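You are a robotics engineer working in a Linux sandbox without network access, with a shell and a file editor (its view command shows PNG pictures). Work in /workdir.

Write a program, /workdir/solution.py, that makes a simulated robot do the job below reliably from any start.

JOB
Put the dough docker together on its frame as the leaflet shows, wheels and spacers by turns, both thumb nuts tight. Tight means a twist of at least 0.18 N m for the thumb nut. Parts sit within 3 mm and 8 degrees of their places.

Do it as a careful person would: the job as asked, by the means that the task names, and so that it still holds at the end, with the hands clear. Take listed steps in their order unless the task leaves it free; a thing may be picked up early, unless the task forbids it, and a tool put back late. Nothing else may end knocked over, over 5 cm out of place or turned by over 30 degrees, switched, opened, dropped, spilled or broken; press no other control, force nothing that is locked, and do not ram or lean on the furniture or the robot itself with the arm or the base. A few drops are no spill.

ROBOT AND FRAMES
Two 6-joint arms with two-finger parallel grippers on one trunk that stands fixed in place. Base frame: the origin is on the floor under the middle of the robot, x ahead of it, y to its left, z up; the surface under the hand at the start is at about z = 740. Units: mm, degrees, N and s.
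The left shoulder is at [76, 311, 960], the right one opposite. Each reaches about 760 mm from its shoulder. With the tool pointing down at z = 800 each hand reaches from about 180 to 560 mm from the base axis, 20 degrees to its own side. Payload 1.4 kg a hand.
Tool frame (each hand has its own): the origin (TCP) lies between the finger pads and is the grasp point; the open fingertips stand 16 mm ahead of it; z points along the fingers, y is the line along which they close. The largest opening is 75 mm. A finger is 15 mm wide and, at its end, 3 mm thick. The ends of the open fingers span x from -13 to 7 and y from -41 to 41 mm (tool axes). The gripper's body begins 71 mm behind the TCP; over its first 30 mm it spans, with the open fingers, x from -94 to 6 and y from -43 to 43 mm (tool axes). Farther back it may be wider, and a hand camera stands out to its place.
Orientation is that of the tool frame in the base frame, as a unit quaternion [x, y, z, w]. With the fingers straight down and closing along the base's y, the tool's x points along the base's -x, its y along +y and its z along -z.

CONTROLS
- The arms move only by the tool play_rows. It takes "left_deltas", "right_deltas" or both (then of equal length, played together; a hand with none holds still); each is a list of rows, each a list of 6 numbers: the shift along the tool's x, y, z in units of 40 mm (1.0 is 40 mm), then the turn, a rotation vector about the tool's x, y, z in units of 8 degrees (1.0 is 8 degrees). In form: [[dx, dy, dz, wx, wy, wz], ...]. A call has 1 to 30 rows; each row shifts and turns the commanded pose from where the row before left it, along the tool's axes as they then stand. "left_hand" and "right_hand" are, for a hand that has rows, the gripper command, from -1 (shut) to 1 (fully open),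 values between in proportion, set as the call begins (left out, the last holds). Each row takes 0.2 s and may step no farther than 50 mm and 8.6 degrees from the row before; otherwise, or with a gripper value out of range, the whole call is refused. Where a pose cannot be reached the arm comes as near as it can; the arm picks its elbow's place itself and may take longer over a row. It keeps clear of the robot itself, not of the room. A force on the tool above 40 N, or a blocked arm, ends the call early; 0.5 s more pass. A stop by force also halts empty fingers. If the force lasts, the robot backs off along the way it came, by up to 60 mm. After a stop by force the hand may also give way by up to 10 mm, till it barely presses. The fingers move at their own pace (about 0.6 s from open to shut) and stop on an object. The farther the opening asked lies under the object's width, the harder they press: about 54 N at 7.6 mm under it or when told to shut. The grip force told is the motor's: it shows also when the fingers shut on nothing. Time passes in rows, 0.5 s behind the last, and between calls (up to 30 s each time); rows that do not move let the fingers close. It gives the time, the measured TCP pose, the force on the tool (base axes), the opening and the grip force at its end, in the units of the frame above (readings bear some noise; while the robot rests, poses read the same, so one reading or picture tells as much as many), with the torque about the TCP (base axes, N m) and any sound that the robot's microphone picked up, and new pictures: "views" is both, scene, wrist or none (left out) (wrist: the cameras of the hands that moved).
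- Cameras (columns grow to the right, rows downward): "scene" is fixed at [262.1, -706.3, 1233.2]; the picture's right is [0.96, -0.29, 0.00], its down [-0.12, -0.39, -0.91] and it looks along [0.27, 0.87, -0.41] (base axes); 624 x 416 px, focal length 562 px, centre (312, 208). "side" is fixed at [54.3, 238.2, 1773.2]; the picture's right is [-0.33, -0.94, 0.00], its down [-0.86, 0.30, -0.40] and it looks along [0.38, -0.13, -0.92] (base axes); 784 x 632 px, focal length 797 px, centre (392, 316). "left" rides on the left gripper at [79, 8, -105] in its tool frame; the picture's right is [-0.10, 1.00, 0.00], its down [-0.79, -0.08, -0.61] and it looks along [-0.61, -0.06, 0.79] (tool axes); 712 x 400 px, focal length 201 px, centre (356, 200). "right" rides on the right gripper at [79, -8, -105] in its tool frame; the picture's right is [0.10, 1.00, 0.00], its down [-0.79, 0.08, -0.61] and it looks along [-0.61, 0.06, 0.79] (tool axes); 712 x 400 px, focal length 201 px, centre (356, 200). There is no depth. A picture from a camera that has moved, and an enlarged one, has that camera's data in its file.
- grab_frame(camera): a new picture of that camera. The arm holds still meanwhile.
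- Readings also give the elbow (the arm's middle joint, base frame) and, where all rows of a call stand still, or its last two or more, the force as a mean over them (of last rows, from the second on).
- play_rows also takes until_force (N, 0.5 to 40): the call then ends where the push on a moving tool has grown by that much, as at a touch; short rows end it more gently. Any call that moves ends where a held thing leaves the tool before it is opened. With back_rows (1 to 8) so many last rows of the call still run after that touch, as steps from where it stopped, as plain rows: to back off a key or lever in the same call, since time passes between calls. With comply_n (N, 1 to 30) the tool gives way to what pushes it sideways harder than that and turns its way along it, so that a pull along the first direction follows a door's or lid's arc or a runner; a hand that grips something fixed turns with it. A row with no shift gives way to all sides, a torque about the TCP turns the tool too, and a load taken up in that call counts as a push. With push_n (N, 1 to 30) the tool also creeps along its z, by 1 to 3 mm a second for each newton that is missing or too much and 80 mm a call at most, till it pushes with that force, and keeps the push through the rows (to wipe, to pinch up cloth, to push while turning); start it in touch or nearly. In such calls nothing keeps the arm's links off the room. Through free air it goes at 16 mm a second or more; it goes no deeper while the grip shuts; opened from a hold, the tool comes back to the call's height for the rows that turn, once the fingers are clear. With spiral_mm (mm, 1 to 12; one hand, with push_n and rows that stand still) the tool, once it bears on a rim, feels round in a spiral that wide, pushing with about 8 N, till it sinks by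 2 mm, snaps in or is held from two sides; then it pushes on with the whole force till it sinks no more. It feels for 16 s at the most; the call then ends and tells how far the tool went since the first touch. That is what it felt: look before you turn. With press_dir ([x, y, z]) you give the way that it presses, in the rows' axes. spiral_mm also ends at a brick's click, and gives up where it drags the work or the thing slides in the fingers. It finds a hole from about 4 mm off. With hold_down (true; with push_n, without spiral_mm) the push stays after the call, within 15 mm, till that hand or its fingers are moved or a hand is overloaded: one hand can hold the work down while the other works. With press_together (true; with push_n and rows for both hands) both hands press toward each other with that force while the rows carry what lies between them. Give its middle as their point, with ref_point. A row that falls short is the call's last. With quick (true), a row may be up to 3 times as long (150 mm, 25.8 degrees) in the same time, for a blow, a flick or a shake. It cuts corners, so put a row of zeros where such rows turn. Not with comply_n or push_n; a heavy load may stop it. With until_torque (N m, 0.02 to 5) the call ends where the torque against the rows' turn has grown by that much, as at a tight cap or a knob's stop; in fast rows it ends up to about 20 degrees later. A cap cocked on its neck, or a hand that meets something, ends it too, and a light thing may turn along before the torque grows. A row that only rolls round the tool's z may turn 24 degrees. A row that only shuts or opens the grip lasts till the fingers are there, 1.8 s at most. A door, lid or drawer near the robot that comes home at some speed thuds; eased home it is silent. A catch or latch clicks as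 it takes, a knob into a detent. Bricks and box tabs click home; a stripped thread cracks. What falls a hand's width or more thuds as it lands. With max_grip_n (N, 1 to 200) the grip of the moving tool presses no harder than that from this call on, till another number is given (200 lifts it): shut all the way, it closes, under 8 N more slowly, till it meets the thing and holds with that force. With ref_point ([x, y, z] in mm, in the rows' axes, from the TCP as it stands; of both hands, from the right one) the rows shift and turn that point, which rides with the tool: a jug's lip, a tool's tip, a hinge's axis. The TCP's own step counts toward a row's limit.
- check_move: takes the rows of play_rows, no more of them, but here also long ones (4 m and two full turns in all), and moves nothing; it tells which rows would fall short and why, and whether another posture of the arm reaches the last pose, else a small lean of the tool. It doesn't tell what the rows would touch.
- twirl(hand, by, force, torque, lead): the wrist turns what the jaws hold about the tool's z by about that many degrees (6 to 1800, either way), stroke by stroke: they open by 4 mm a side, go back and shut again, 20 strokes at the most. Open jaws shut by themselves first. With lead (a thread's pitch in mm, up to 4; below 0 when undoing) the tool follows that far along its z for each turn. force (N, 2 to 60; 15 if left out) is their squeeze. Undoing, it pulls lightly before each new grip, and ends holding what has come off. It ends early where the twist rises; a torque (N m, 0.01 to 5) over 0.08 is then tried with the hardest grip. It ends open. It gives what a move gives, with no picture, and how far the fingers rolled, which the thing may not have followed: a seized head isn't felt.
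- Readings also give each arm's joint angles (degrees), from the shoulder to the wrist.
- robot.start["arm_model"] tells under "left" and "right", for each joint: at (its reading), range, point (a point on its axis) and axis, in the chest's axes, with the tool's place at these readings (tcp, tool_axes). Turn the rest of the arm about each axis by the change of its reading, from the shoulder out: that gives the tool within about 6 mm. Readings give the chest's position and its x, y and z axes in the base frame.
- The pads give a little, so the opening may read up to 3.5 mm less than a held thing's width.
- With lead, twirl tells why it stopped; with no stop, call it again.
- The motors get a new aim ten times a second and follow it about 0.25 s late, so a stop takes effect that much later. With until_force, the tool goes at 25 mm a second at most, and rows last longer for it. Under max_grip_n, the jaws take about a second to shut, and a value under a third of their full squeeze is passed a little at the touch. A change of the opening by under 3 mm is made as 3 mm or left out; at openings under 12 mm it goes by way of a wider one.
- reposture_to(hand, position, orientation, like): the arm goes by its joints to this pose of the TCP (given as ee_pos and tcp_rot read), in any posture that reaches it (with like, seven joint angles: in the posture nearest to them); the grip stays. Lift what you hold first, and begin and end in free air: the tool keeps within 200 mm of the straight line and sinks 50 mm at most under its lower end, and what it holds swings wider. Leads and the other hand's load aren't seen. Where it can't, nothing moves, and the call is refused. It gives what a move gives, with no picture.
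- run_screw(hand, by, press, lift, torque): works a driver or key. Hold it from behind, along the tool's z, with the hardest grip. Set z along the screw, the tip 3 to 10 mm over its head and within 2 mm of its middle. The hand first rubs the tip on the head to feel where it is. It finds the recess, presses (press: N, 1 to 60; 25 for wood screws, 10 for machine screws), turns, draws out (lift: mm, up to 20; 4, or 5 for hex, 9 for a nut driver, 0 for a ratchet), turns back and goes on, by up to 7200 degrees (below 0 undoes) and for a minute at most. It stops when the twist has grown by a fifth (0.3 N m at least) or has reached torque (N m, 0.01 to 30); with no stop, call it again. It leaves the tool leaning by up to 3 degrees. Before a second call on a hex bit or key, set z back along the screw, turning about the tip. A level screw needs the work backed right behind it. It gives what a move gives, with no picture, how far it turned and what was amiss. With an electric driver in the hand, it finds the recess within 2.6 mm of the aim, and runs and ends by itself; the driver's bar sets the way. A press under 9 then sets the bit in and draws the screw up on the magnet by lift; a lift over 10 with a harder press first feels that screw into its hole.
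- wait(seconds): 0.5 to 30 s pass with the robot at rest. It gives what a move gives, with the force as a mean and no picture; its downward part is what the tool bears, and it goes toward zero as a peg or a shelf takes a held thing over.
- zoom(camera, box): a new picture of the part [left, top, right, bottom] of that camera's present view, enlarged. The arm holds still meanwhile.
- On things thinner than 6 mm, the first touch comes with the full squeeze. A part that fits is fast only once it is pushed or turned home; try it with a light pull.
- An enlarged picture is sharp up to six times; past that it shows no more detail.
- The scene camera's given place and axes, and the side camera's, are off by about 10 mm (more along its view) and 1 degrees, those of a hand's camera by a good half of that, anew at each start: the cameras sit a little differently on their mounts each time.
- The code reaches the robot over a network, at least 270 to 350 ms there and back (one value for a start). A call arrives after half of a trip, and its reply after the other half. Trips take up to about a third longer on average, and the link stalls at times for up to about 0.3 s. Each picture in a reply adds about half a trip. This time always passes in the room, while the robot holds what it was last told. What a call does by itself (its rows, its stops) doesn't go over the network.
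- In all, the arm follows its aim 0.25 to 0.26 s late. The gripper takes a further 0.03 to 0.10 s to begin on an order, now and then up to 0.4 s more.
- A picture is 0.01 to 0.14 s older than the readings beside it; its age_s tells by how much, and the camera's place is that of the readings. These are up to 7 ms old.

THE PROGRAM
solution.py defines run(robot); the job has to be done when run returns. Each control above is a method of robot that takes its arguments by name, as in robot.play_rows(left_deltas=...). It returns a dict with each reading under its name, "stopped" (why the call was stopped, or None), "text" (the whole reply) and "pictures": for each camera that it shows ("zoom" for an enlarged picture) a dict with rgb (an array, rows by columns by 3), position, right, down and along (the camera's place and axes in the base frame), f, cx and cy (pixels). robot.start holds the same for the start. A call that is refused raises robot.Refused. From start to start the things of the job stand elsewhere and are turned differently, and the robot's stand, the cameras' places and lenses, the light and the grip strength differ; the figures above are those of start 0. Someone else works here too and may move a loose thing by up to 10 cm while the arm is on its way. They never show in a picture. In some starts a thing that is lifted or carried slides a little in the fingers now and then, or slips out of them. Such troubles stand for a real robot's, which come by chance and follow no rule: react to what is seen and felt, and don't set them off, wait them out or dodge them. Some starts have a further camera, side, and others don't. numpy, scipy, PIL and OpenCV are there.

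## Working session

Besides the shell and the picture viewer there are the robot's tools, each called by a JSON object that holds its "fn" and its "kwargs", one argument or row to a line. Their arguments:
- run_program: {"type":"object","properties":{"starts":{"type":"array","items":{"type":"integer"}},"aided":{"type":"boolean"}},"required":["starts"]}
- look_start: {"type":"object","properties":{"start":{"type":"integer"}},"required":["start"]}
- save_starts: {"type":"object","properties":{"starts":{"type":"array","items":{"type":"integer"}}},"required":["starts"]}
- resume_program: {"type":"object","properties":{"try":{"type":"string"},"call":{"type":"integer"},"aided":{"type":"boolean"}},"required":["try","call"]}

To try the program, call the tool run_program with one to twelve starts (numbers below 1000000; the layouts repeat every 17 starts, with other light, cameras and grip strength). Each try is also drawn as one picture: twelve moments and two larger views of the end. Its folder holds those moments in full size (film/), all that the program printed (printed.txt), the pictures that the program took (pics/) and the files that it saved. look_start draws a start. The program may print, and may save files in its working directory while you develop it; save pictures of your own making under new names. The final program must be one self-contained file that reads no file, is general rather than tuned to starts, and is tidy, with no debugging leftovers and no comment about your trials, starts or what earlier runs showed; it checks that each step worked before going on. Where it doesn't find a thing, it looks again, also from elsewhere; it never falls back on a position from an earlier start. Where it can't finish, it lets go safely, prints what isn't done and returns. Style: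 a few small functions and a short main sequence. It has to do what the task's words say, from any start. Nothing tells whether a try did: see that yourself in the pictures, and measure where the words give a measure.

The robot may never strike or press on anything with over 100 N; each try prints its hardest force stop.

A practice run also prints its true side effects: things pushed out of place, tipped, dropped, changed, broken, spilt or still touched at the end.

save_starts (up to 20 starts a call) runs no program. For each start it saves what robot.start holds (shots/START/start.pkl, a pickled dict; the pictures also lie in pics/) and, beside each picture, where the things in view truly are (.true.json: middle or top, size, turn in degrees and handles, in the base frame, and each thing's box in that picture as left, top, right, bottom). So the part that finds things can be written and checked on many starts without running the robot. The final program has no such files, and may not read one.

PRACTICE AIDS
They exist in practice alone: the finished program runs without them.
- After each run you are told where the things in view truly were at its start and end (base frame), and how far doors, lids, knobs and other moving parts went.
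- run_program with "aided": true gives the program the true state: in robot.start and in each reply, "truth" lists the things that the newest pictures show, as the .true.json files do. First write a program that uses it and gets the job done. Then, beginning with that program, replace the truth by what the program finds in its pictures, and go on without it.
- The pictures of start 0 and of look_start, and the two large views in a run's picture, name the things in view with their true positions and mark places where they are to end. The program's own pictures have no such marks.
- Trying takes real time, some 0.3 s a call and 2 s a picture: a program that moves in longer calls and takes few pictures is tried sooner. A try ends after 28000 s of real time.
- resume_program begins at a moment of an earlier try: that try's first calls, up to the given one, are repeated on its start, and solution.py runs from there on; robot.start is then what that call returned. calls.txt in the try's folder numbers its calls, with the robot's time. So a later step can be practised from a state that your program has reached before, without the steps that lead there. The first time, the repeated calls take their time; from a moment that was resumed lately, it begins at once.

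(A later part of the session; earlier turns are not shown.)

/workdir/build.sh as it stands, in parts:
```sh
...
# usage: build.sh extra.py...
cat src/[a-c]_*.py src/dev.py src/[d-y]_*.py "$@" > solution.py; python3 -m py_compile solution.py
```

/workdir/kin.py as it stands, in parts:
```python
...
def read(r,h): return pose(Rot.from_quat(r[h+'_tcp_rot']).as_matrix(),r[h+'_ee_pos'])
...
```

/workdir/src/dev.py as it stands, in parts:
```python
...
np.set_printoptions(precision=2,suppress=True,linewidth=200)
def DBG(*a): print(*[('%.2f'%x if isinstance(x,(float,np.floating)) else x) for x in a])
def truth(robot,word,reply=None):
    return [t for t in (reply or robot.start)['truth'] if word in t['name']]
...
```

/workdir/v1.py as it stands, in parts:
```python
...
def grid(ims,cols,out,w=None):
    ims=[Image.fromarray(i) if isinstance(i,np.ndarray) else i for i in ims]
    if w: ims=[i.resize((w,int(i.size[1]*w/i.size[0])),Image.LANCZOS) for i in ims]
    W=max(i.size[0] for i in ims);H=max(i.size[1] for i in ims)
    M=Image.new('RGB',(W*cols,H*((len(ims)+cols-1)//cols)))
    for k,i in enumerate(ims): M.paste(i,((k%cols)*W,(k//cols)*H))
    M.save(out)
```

{"fn": "run_program", "kwargs": {
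  "starts": [0,1,9,13],
  "aided": true
}}

```text
start 0: the program ran to its end; ended at 163 s after 120 calls; force stops 0; side effects: none; picture: runs/007_start0/film.png
truly, at the start (base frame, mm): spiked wheel middle [292.0, -45.0, 746.0], turned -132.0 degrees; spacer ring middle [390.0, 78.0, 746.0], turned 87.0 degrees; spiked wheel middle [594.0, -71.0, 746.0], turned 95.0 degrees; spacer ring middle [390.0, 405.0, 746.0], turned -1.0 degrees; spiked wheel middle [419.0, -145.0, 746.0], turned -114.0 degrees; spacer ring middle [580.0, 465.0, 746.0], turned -176.0 degrees; spiked wheel middle [590.0, -178.0, 746.0], turned 177.0 degrees; docker handle middle [624.0, 320.0, 761.0], turned 126.0 degrees; side plate middle [487.0, 370.0, 761.0], turned -90.0 degrees; thumb nut middle [340.0, 148.0, 747.0], turned -34.0 degrees; thumb nut middle [501.0, 156.0, 753.0], turned 176.0 degrees; dough docker frame middle [507.0, 40.0, 810.0], turned -90.0 degrees; mozzarella slice middle [460.0, -298.0, 754.0], turned -30.0 degrees; black olive middle [526.0, -298.0, 757.0], turned 7.0 degrees; mozzarella slice middle [457.0, -362.0, 754.0], turned 30.0 degrees; mushroom cap middle [523.0, -362.0, 756.0], turned 67.0 degrees
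truly, at the end (base frame, mm): spiked wheel middle [292.0, -45.0, 746.0], turned -132.0 degrees; spacer ring middle [390.0, 78.0, 746.0], turned 87.0 degrees; spiked wheel middle [594.0, -71.0, 746.0], turned 95.0 degrees; spacer ring middle [390.0, 405.0, 746.0], turned -1.0 degrees; spiked wheel middle [419.0, -145.0, 746.0], turned -114.0 degrees; spacer ring middle [580.0, 465.0, 746.0], turned -176.0 degrees; spiked wheel middle [590.0, -178.0, 746.0], turned 177.0 degrees; docker handle middle [624.0, 320.0, 761.0], turned 126.0 degrees; side plate middle [487.0, 370.0, 761.0], turned -90.0 degrees; thumb nut middle [340.0, 148.0, 747.0], turned -34.0 degrees; thumb nut middle [501.0, 156.0, 753.0], turned 176.0 degrees; mozzarella slice middle [457.0, -362.0, 754.0], turned 30.0 degrees; mozzarella slice middle [460.0, -298.0, 754.0], turned -30.0 degrees; mushroom cap middle [523.0, -362.0, 756.0], turned 67.0 degrees; black olive middle [526.0, -298.0, 757.0], turned 7.0 degrees; parts board middle [537.0, 320.0, 762.0], turned -90.0 degrees
calib [-9.14 22.35  0.03] [array([ 0.13,  0.2 ,  0.19,  0.68,  3.59, -1.43]), array([0., 0., 0., 0., 0., 0.])] rms 0.05
calib [-0.12  1.27 -0.  ] [array([-0.01,  0.25,  0.06,  0.87,  3.6 , -1.85]), array([0., 0., 0., 0., 0., 0.])] rms 0.64
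calib [-4.02 -7.2  -0.02] [array([ 0.88,  0.13,  0.2 ,  0.72,  3.52, -1.83]), array([ 0.92,  0.66, -0.03, -0.15,  0.07, -2.56])] rms 0.66
calib [-0.38 -1.85  0.  ] [array([ 1.18,  0.37, -0.06,  0.87,  3.62, -1.29]), array([ 0.75,  0.74, -0.33,  0.26,  0.02, -2.91])] rms 0.74
off [-3.66  4.58  0.  ] 0.60

start 1: the program ran to its end; ended at 162 s after 120 calls; force stops 0; side effects: none; picture: runs/007_start1/film.png
truly, at the start (base frame, mm): spiked wheel middle [381.0, -155.0, 746.0], turned 104.0 degrees; spacer ring middle [433.0, -5.0, 746.0], turned 70.0 degrees; spiked wheel middle [629.0, -4.0, 746.0], turned 73.0 degrees; spacer ring middle [304.0, -47.0, 746.0], turned 149.0 degrees; spiked wheel middle [477.0, -257.0, 746.0], turned 18.0 degrees; spacer ring middle [624.0, 259.0, 746.0], turned 94.0 degrees; spiked wheel middle [563.0, -255.0, 746.0], turned 71.0 degrees; docker handle middle [526.0, 334.0, 763.0], turned -111.0 degrees; side plate middle [391.0, 314.0, 761.0], turned -102.0 degrees; thumb nut middle [320.0, 237.0, 752.0], turned -128.0 degrees; thumb nut middle [434.0, 254.0, 757.0], turned 144.0 degrees; dough docker frame middle [507.0, -60.0, 810.0], turned -90.0 degrees; parts board middle [430.0, 255.0, 762.0], turned -102.0 degrees; mozzarella slice middle [460.0, -398.0, 754.0], turned -30.0 degrees; black olive middle [526.0, -398.0, 757.0], turned 7.0 degrees; mozzarella slice middle [457.0, -462.0, 754.0], turned 30.0 degrees
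truly, at the end (base frame, mm): spiked wheel middle [381.0, -155.0, 746.0], turned 104.0 degrees; spacer ring middle [433.0, -5.0, 746.0], turned 70.0 degrees; spiked wheel middle [629.0, -4.0, 746.0], turned 73.0 degrees; spacer ring middle [304.0, -47.0, 746.0], turned 149.0 degrees; spiked wheel middle [477.0, -257.0, 746.0], turned 18.0 degrees; spacer ring middle [624.0, 259.0, 746.0], turned 94.0 degrees; spiked wheel middle [563.0, -255.0, 746.0], turned 71.0 degrees; docker handle middle [526.0, 334.0, 763.0], turned -111.0 degrees; side plate middle [391.0, 314.0, 761.0], turned -102.0 degrees; thumb nut middle [320.0, 237.0, 752.0], turned -128.0 degrees; thumb nut middle [434.0, 254.0, 757.0], turned 144.0 degrees; mozzarella slice middle [460.0, -398.0, 754.0], turned -30.0 degrees; parts board middle [430.0, 255.0, 762.0], turned -102.0 degrees; mozzarella slice middle [457.0, -462.0, 754.0], turned 30.0 degrees; black olive middle [526.0, -398.0, 757.0], turned 7.0 degrees; mushroom cap middle [523.0, -462.0, 756.0], turned 67.0 degrees
calib [-11.86  12.7    0.  ] [array([ 0.01,  0.31,  0.43,  0.87,  1.17, -0.43]), array([0., 0., 0., 0., 0., 0.])] rms 0.04
calib [0.54 1.17 0.01] [array([ 0.03,  0.55, -0.04,  1.18,  1.41,  0.31]), array([0., 0., 0., 0., 0., 0.])] rms 0.82
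calib [-2.97 -3.7  -0.01] [array([ 0.5 ,  0.55, -0.04,  1.18,  1.4 ,  0.29]), array([ 0.48,  0.41,  0.25,  1.03,  1.46, -2.11])] rms 0.77
calib [-2.56 -3.74 -0.  ] [array([ 1.01,  0.63, -0.14,  1.2 ,  1.43,  0.64]), array([ 0.22, -0.1 ,  0.73,  1.31,  1.31, -2.31])] rms 0.73
off [-6.84 -3.58  0.  ] 0.04

start 9: the program ran to its end; ended at 166 s after 120 calls; force stops 0; side effects: none; picture: runs/007_start9/film.png
truly, at the start (base frame, mm): spiked wheel middle [414.0, -96.0, 746.0], turned 27.0 degrees; spacer ring middle [765.0, 206.0, 746.0], turned -82.0 degrees; spiked wheel middle [536.0, -155.0, 746.0], turned 96.0 degrees; spacer ring middle [685.0, 111.0, 746.0], turned -82.0 degrees; spiked wheel middle [340.0, -190.0, 746.0], turned 133.0 degrees; spacer ring middle [589.0, 441.0, 746.0], turned 177.0 degrees; spiked wheel middle [551.0, -236.0, 746.0], turned -62.0 degrees; docker handle middle [689.0, 10.0, 751.0], turned 92.0 degrees; side plate middle [524.0, 307.0, 761.0], turned -87.0 degrees; thumb nut middle [475.0, 204.0, 753.0], turned -128.0 degrees; thumb nut middle [568.0, 224.0, 757.0], turned -113.0 degrees; dough docker frame middle [557.0, -10.0, 810.0], turned -90.0 degrees; mozzarella slice middle [510.0, -348.0, 754.0], turned -30.0 degrees; parts board middle [577.0, 260.0, 762.0], turned -87.0 degrees; mozzarella slice middle [507.0, -412.0, 754.0], turned 30.0 degrees; black olive middle [576.0, -348.0, 757.0], turned 7.0 degrees
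truly, at the end (base frame, mm): spiked wheel middle [414.0, -96.0, 746.0], turned 27.0 degrees; spacer ring middle [765.0, 206.0, 746.0], turned -82.0 degrees; spiked wheel middle [536.0, -155.0, 746.0], turned 96.0 degrees; spacer ring middle [685.0, 111.0, 746.0], turned -82.0 degrees; spiked wheel middle [340.0, -190.0, 746.0], turned 133.0 degrees; spacer ring middle [589.0, 441.0, 746.0], turned 177.0 degrees; spiked wheel middle [551.0, -236.0, 746.0], turned -62.0 degrees; docker handle middle [689.0, 10.0, 751.0], turned 92.0 degrees; side plate middle [524.0, 307.0, 761.0], turned -87.0 degrees; thumb nut middle [475.0, 204.0, 753.0], turned -128.0 degrees; thumb nut middle [568.0, 224.0, 757.0], turned -113.0 degrees; mozzarella slice middle [510.0, -348.0, 754.0], turned -30.0 degrees; mozzarella slice middle [507.0, -412.0, 754.0], turned 30.0 degrees; black olive middle [576.0, -348.0, 757.0], turned 7.0 degrees; mushroom cap middle [573.0, -412.0, 756.0], turned 67.0 degrees; parts board middle [577.0, 260.0, 762.0], turned -87.0 degrees
calib [-23.25   4.06  -0.02] [array([-0.09,  0.37,  0.88,  2.1 , -1.06,  0.58]), array([0., 0., 0., 0., 0., 0.])] rms 0.09
calib [ 0.14 -0.65  0.01] [array([ 0.02,  0.66,  0.26,  2.38, -1.24,  1.06]), array([0., 0., 0., 0., 0., 0.])] rms 0.87
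calib [ 1.74  2.71 -0.  ] [array([-0.36,  0.67,  0.28,  2.37, -1.2 ,  0.67]), array([ 0.41, -0.51,  1.1 ,  1.62,  0.61, -1.72])] rms 0.99
calib [3.24 4.42 0.02] [array([-0.84,  0.69,  0.23,  2.34, -1.4 ,  1.24]), array([ 0.14,  0.19,  0.6 ,  0.92,  0.05, -3.13])] rms 0.73
off [-8.14  0.54  0.  ] 0.64

start 13: the program ran to its end; ended at 163 s after 120 calls; force stops 0; side effects: none; picture: runs/007_start13/film.png
truly, at the start (base frame, mm): spiked wheel middle [402.0, -178.0, 746.0], turned -32.0 degrees; spacer ring middle [523.0, 383.0, 746.0], turned -99.0 degrees; spiked wheel middle [605.0, -85.0, 746.0], turned -175.0 degrees; spacer ring middle [435.0, -28.0, 746.0], turned 176.0 degrees; spiked wheel middle [531.0, -294.0, 746.0], turned 91.0 degrees; spacer ring middle [634.0, 28.0, 746.0], turned -44.0 degrees; spiked wheel middle [568.0, -199.0, 746.0], turned 14.0 degrees; docker handle middle [647.0, 93.0, 755.0], turned 57.0 degrees; side plate middle [479.0, 274.0, 761.0], turned -89.0 degrees; thumb nut middle [413.0, 67.0, 747.0], turned -131.0 degrees; thumb nut middle [535.0, 146.0, 757.0], turned -92.0 degrees; dough docker frame middle [507.0, -60.0, 810.0], turned -90.0 degrees; mozzarella slice middle [460.0, -398.0, 754.0], turned -30.0 degrees; parts board middle [530.0, 226.0, 762.0], turned -89.0 degrees; black olive middle [526.0, -398.0, 757.0], turned 7.0 degrees; mozzarella slice middle [457.0, -462.0, 754.0], turned 30.0 degrees
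truly, at the end (base frame, mm): spiked wheel middle [402.0, -178.0, 746.0], turned -32.0 degrees; spacer ring middle [523.0, 383.0, 746.0], turned -99.0 degrees; spiked wheel middle [605.0, -85.0, 746.0], turned -175.0 degrees; spacer ring middle [435.0, -28.0, 746.0], turned 176.0 degrees; spiked wheel middle [531.0, -294.0, 746.0], turned 91.0 degrees; spacer ring middle [634.0, 28.0, 746.0], turned -44.0 degrees; spiked wheel middle [568.0, -199.0, 746.0], turned 14.0 degrees; docker handle middle [647.0, 93.0, 755.0], turned 57.0 degrees; side plate middle [479.0, 274.0, 761.0], turned -89.0 degrees; thumb nut middle [413.0, 67.0, 747.0], turned -131.0 degrees; thumb nut middle [574.0, 189.0, 757.0], turned -87.0 degrees; mozzarella slice middle [460.0, -398.0, 754.0], turned -30.0 degrees; mozzarella slice middle [457.0, -462.0, 754.0], turned 30.0 degrees; black olive middle [526.0, -398.0, 757.0], turned 7.0 degrees; parts board middle [530.0, 226.0, 762.0], turned -89.0 degrees; mushroom cap middle [523.0, -462.0, 756.0], turned 67.0 degrees
calib [-16.09   5.37  -0.02] [array([-0.08,  0.69,  0.65,  0.8 ,  0.19,  0.16]), array([0., 0., 0., 0., 0., 0.])] rms 0.21
calib [-4.09  1.09  0.02] [array([ 0.03,  0.45,  0.51,  1.59, -0.52,  1.41]), array([0., 0., 0., 0., 0., 0.])] rms 0.77
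calib [5.93 6.48 0.02] [array([-0.82,  0.59,  0.29,  1.67, -0.48,  1.3 ]), array([ 1.56, -1.29,  0.67, -1.16,  1.68, -0.62])] rms 0.88
calib [7.03 7.26 0.02] [array([-1.77,  0.82, -0.08,  1.92, -0.44,  1.19]), array([ 1.95, -0.54,  1.07, -3.22,  1.74, -1.28])] rms 0.78
off [ 2.77 10.2   0.  ] 1.73
```

```bash
cd /workdir && python3 - <<'E'
s=open('src/dev.py').read()
s=s.replace("def DBG(*a): print(*[('%.2f'%x if isinstance(x,(float,np.floating)) else x) for x in a])","def DBG(*a):\n    with open('log.txt','a') as f: print(*[('%.2f'%x if isinstance(x,(float,np.floating)) else x) for x in a],file=f)")
open('src/dev.py','w').write(s)
E
cat v1.py; cat > t2.py <<'E'
from solution import *
from v1 import grid
L=pickle.load(open('runs/007_start9/log.pkl','rb'))
grid([e['pic']['rgb'] for e in L if e['kind']=='survey'],2,'a.png',712)
E
python3 t2.py
```

```text
import pickle,numpy as np
from PIL import Image
def grid(ims,cols,out,w=None):
    ims=[Image.fromarray(i) if isinstance(i,np.ndarray) else i for i in ims]
    if w: ims=[i.resize((w,int(i.size[1]*w/i.size[0])),Image.LANCZOS) for i in ims]
    W=max(i.size[0] for i in ims);H=max(i.size[1] for i in ims)
    M=Image.new('RGB',(W*cols,H*((len(ims)+cols-1)//cols)))
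    for k,i in enumerate(ims): M.paste(i,((k%cols)*W,(k//cols)*H))
    M.save(out)
```

View /workdir/a.png

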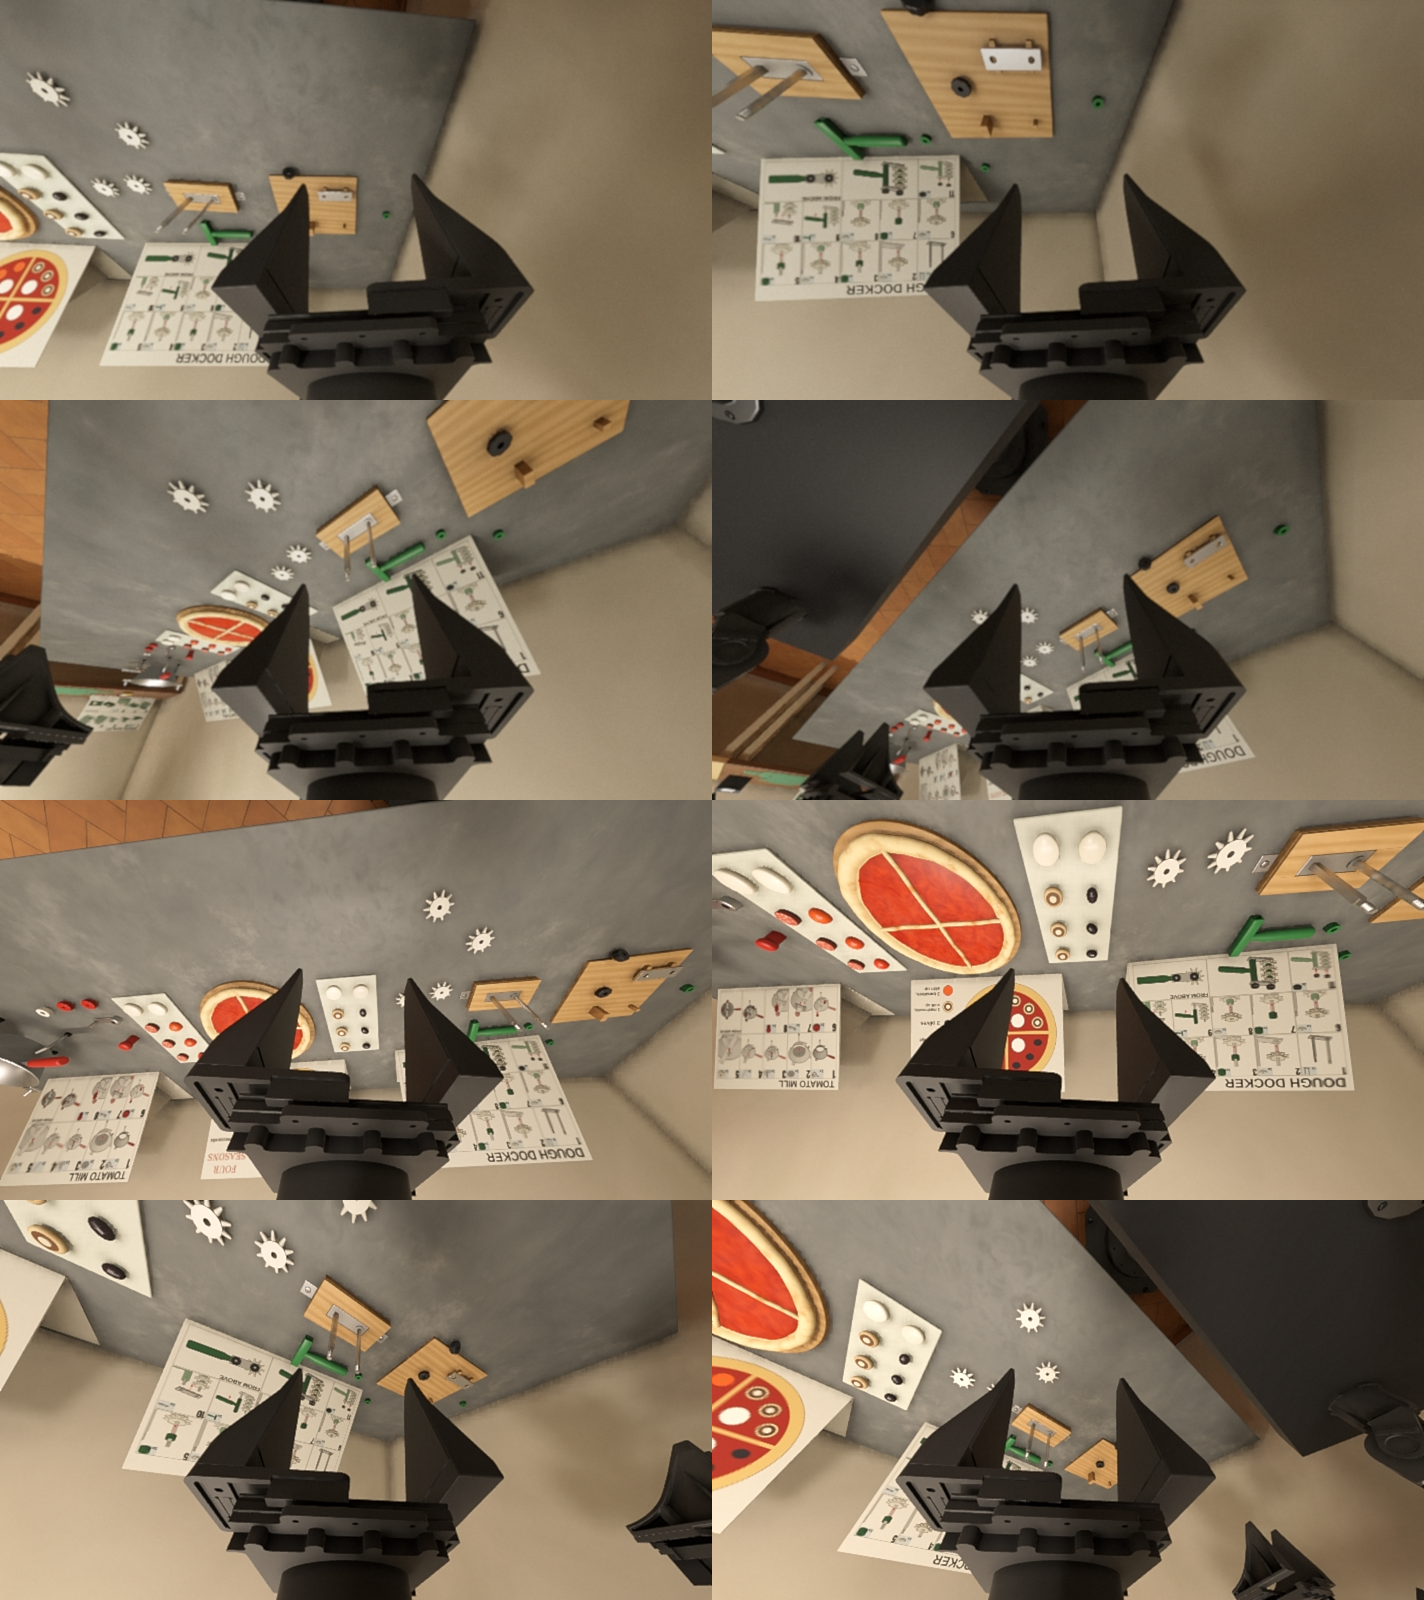

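```bash
cd /workdir && cat > t2.py <<'E'
from solution import *
from v1 import grid
ims={}
for s in (0,1,9,13):
    L=pickle.load(open(f'runs/007_start{s}/log.pkl','rb'))
    for e in L:
        if e['kind']=='near':ims.setdefault(e['thing']['name'],[]).append(e['pic']['rgb'][::-1,::-1].copy())
grid(ims['thumb nut'],4,'a.png',450)
grid(ims['docker handle']+ims['side plate'][:4]+ims['spiked wheel'][:2]+ims['spacer ring'][:2],4,'b.png',450)
E
python3 t2.py
```

```text
(no output)
```

View /workdir/a.png

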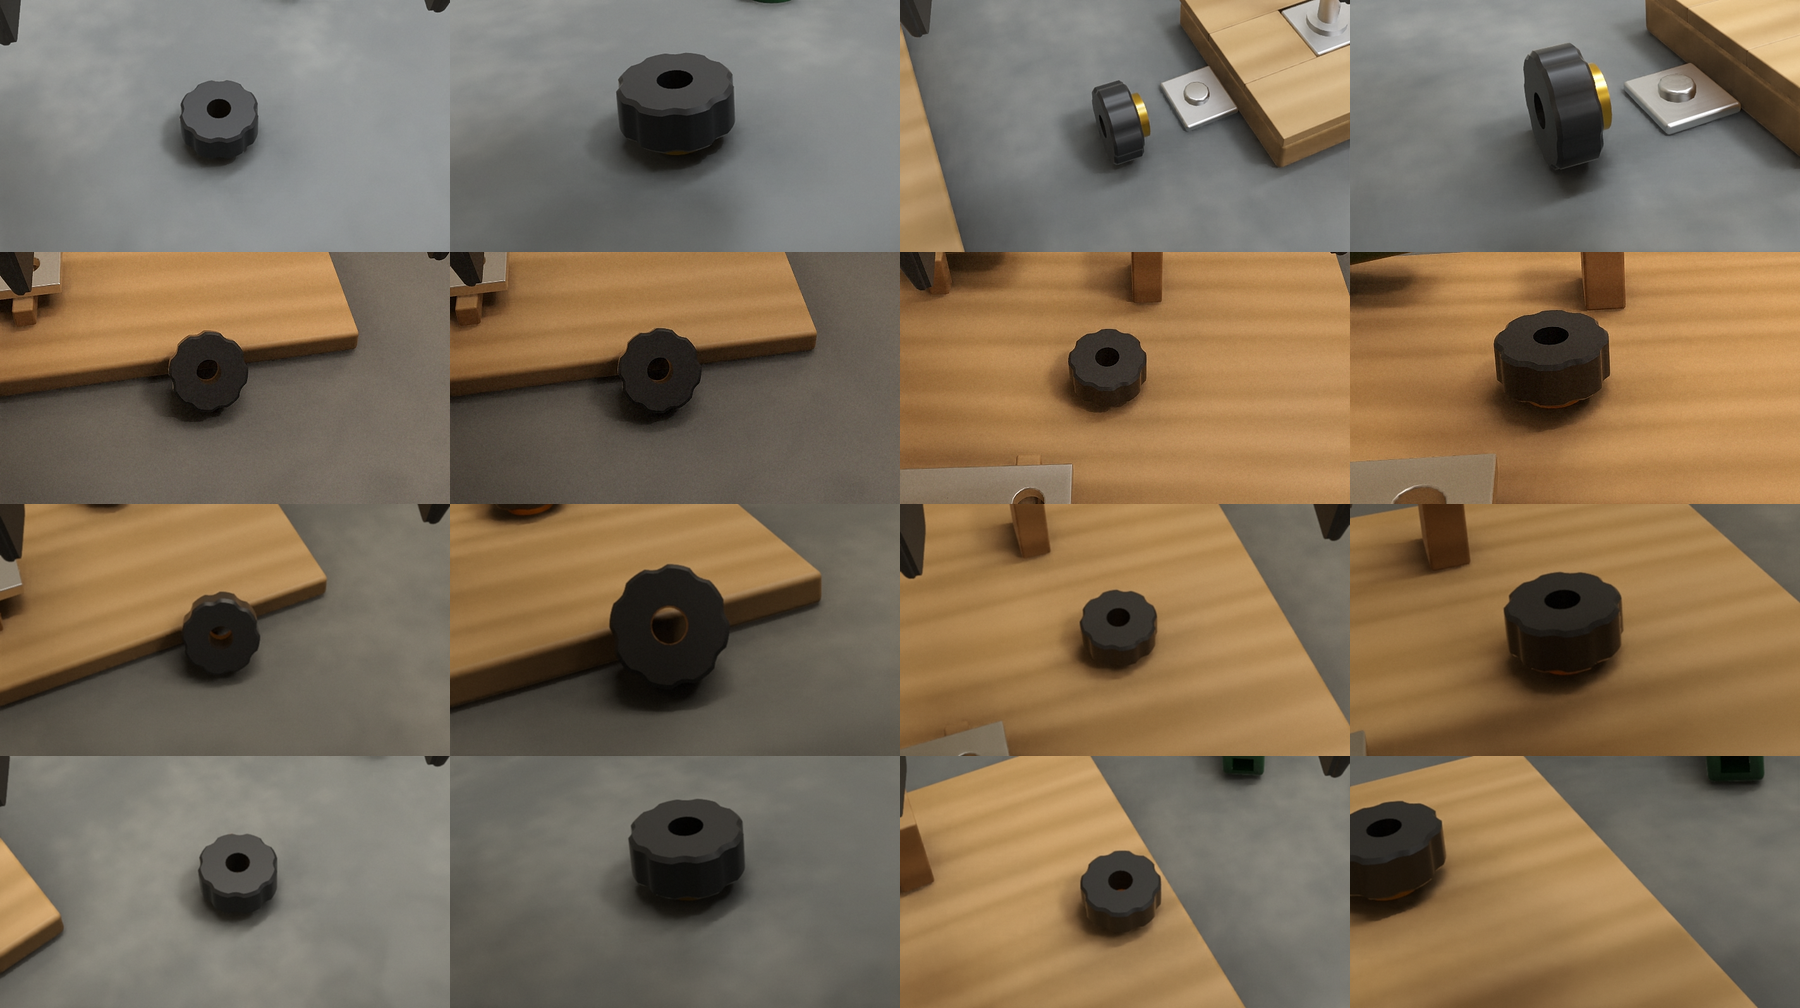

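View /workdir/b.png

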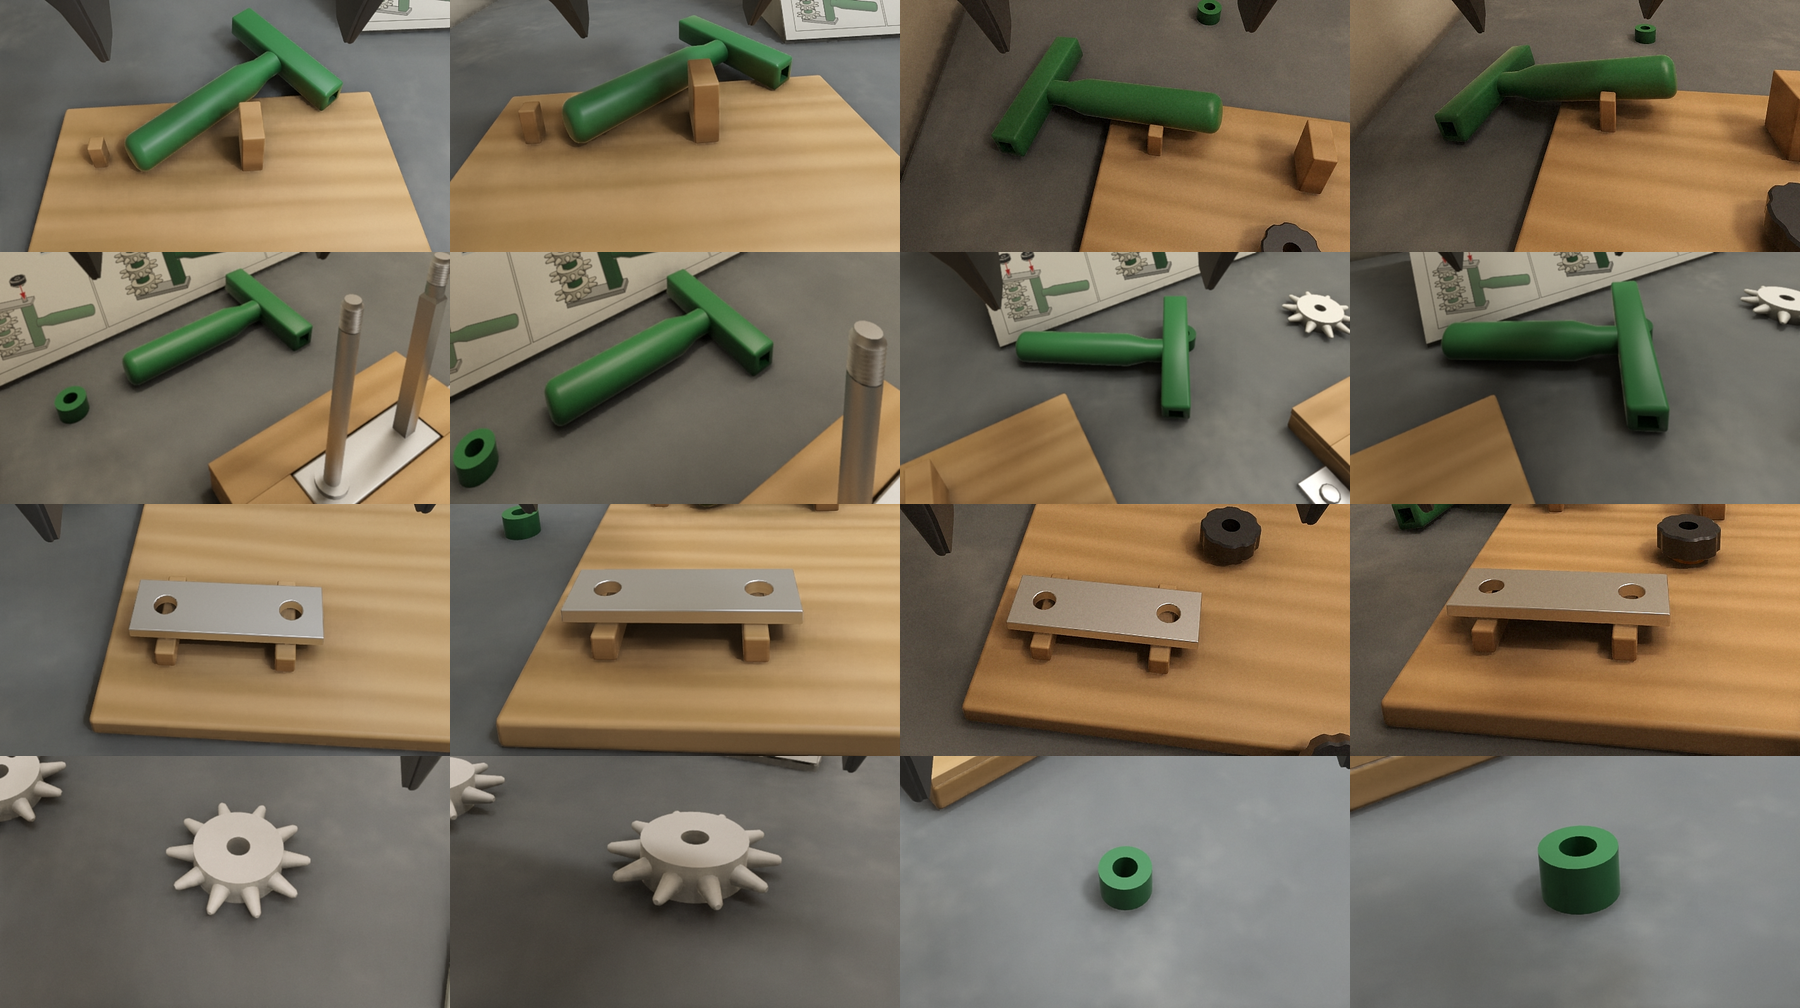

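```bash
cd /workdir && cat > t2.py <<'E'
from solution import *
from v1 import grid
L=[e for e in pickle.load(open(f'runs/007_start0/log.pkl','rb')) if e['kind']=='near']
for e in L[::2]:print(e['thing'])
def crop(e,k):
    im=e['pic']['rgb'][::-1,::-1];h,w=im.shape[:2];return im[int(h/2-h/2/k):int(h/2+h/2/k),int(w/2-w/2/k):int(w/2+w/2/k)].copy()
n=[e for e in L if 'nut' in e['thing']['name']];w=[e for e in L if 'wheel' in e['thing']['name']]
grid([np.clip(crop(n[1],1.5)*1.8,0,255).astype(np.uint8),np.clip(crop(n[3],1.4)*1.8,0,255).astype(np.uint8),crop(w[0],1.5),crop(w[1],1.3)],2,'a.png',800)
E
python3 t2.py | cut -c1-220
```

```text
{'name': 'spacer ring', 'centre': [390.0, 78.0, 746.0], 'size': [19.0, 18.0, 12.0], 'yaw': 87.0, 'tilt': 0, 'foot_top_z': [740.0, 752.0]}
{'name': 'thumb nut', 'centre': [340.0, 148.0, 747.0], 'size': [28.0, 27.0, 15.0], 'yaw': -34.0, 'tilt': 0, 'foot_top_z': [740.0, 755.0]}
{'name': 'thumb nut', 'centre': [501.0, 156.0, 753.0], 'size': [28.0, 27.0, 15.0], 'yaw': 176.0, 'tilt': 90, 'foot_top_z': [734.0, 772.0]}
{'name': 'docker handle', 'centre': [624.0, 320.0, 761.0], 'size': [128.0, 23.0, 89.0], 'yaw': 126.0, 'tilt': 87, 'foot_top_z': [747.0, 775.0]}
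{'name': 'side plate', 'centre': [487.0, 370.0, 761.0], 'size': [78.0, 26.0, 5.0], 'yaw': -90.0, 'tilt': 0, 'foot_top_z': [759.0, 764.0]}
{'name': 'spacer ring', 'centre': [390.0, 405.0, 746.0], 'size': [19.0, 18.0, 12.0], 'yaw': -1.0, 'tilt': 0, 'foot_top_z': [740.0, 752.0]}
{'name': 'spacer ring', 'centre': [580.0, 465.0, 746.0], 'size': [19.0, 18.0, 12.0], 'yaw': -176.0, 'tilt': 0, 'foot_top_z': [740.0, 752.0]}
{'name': 'spiked wheel', 'centre': [590.0, -178.0, 746.0], 'size': [55.0, 53.0, 12.0], 'yaw': 177.0, 'tilt': 0, 'foot_top_z': [740.0, 752.0]}
{'name': 'spiked wheel', 'centre': [419.0, -145.0, 746.0], 'size': [55.0, 53.0, 12.0], 'yaw': -114.0, 'tilt': 0, 'foot_top_z': [740.0, 752.0]}
{'name': 'spiked wheel', 'centre': [594.0, -71.0, 746.0], 'size': [55.0, 53.0, 12.0], 'yaw': 95.0, 'tilt': 0, 'foot_top_z': [740.0, 752.0]}
{'name': 'spiked wheel', 'centre': [292.0, -45.0, 746.0], 'size': [55.0, 53.0, 12.0], 'yaw': -132.0, 'tilt': 0, 'foot_top_z': [740.0, 752.0]}
```

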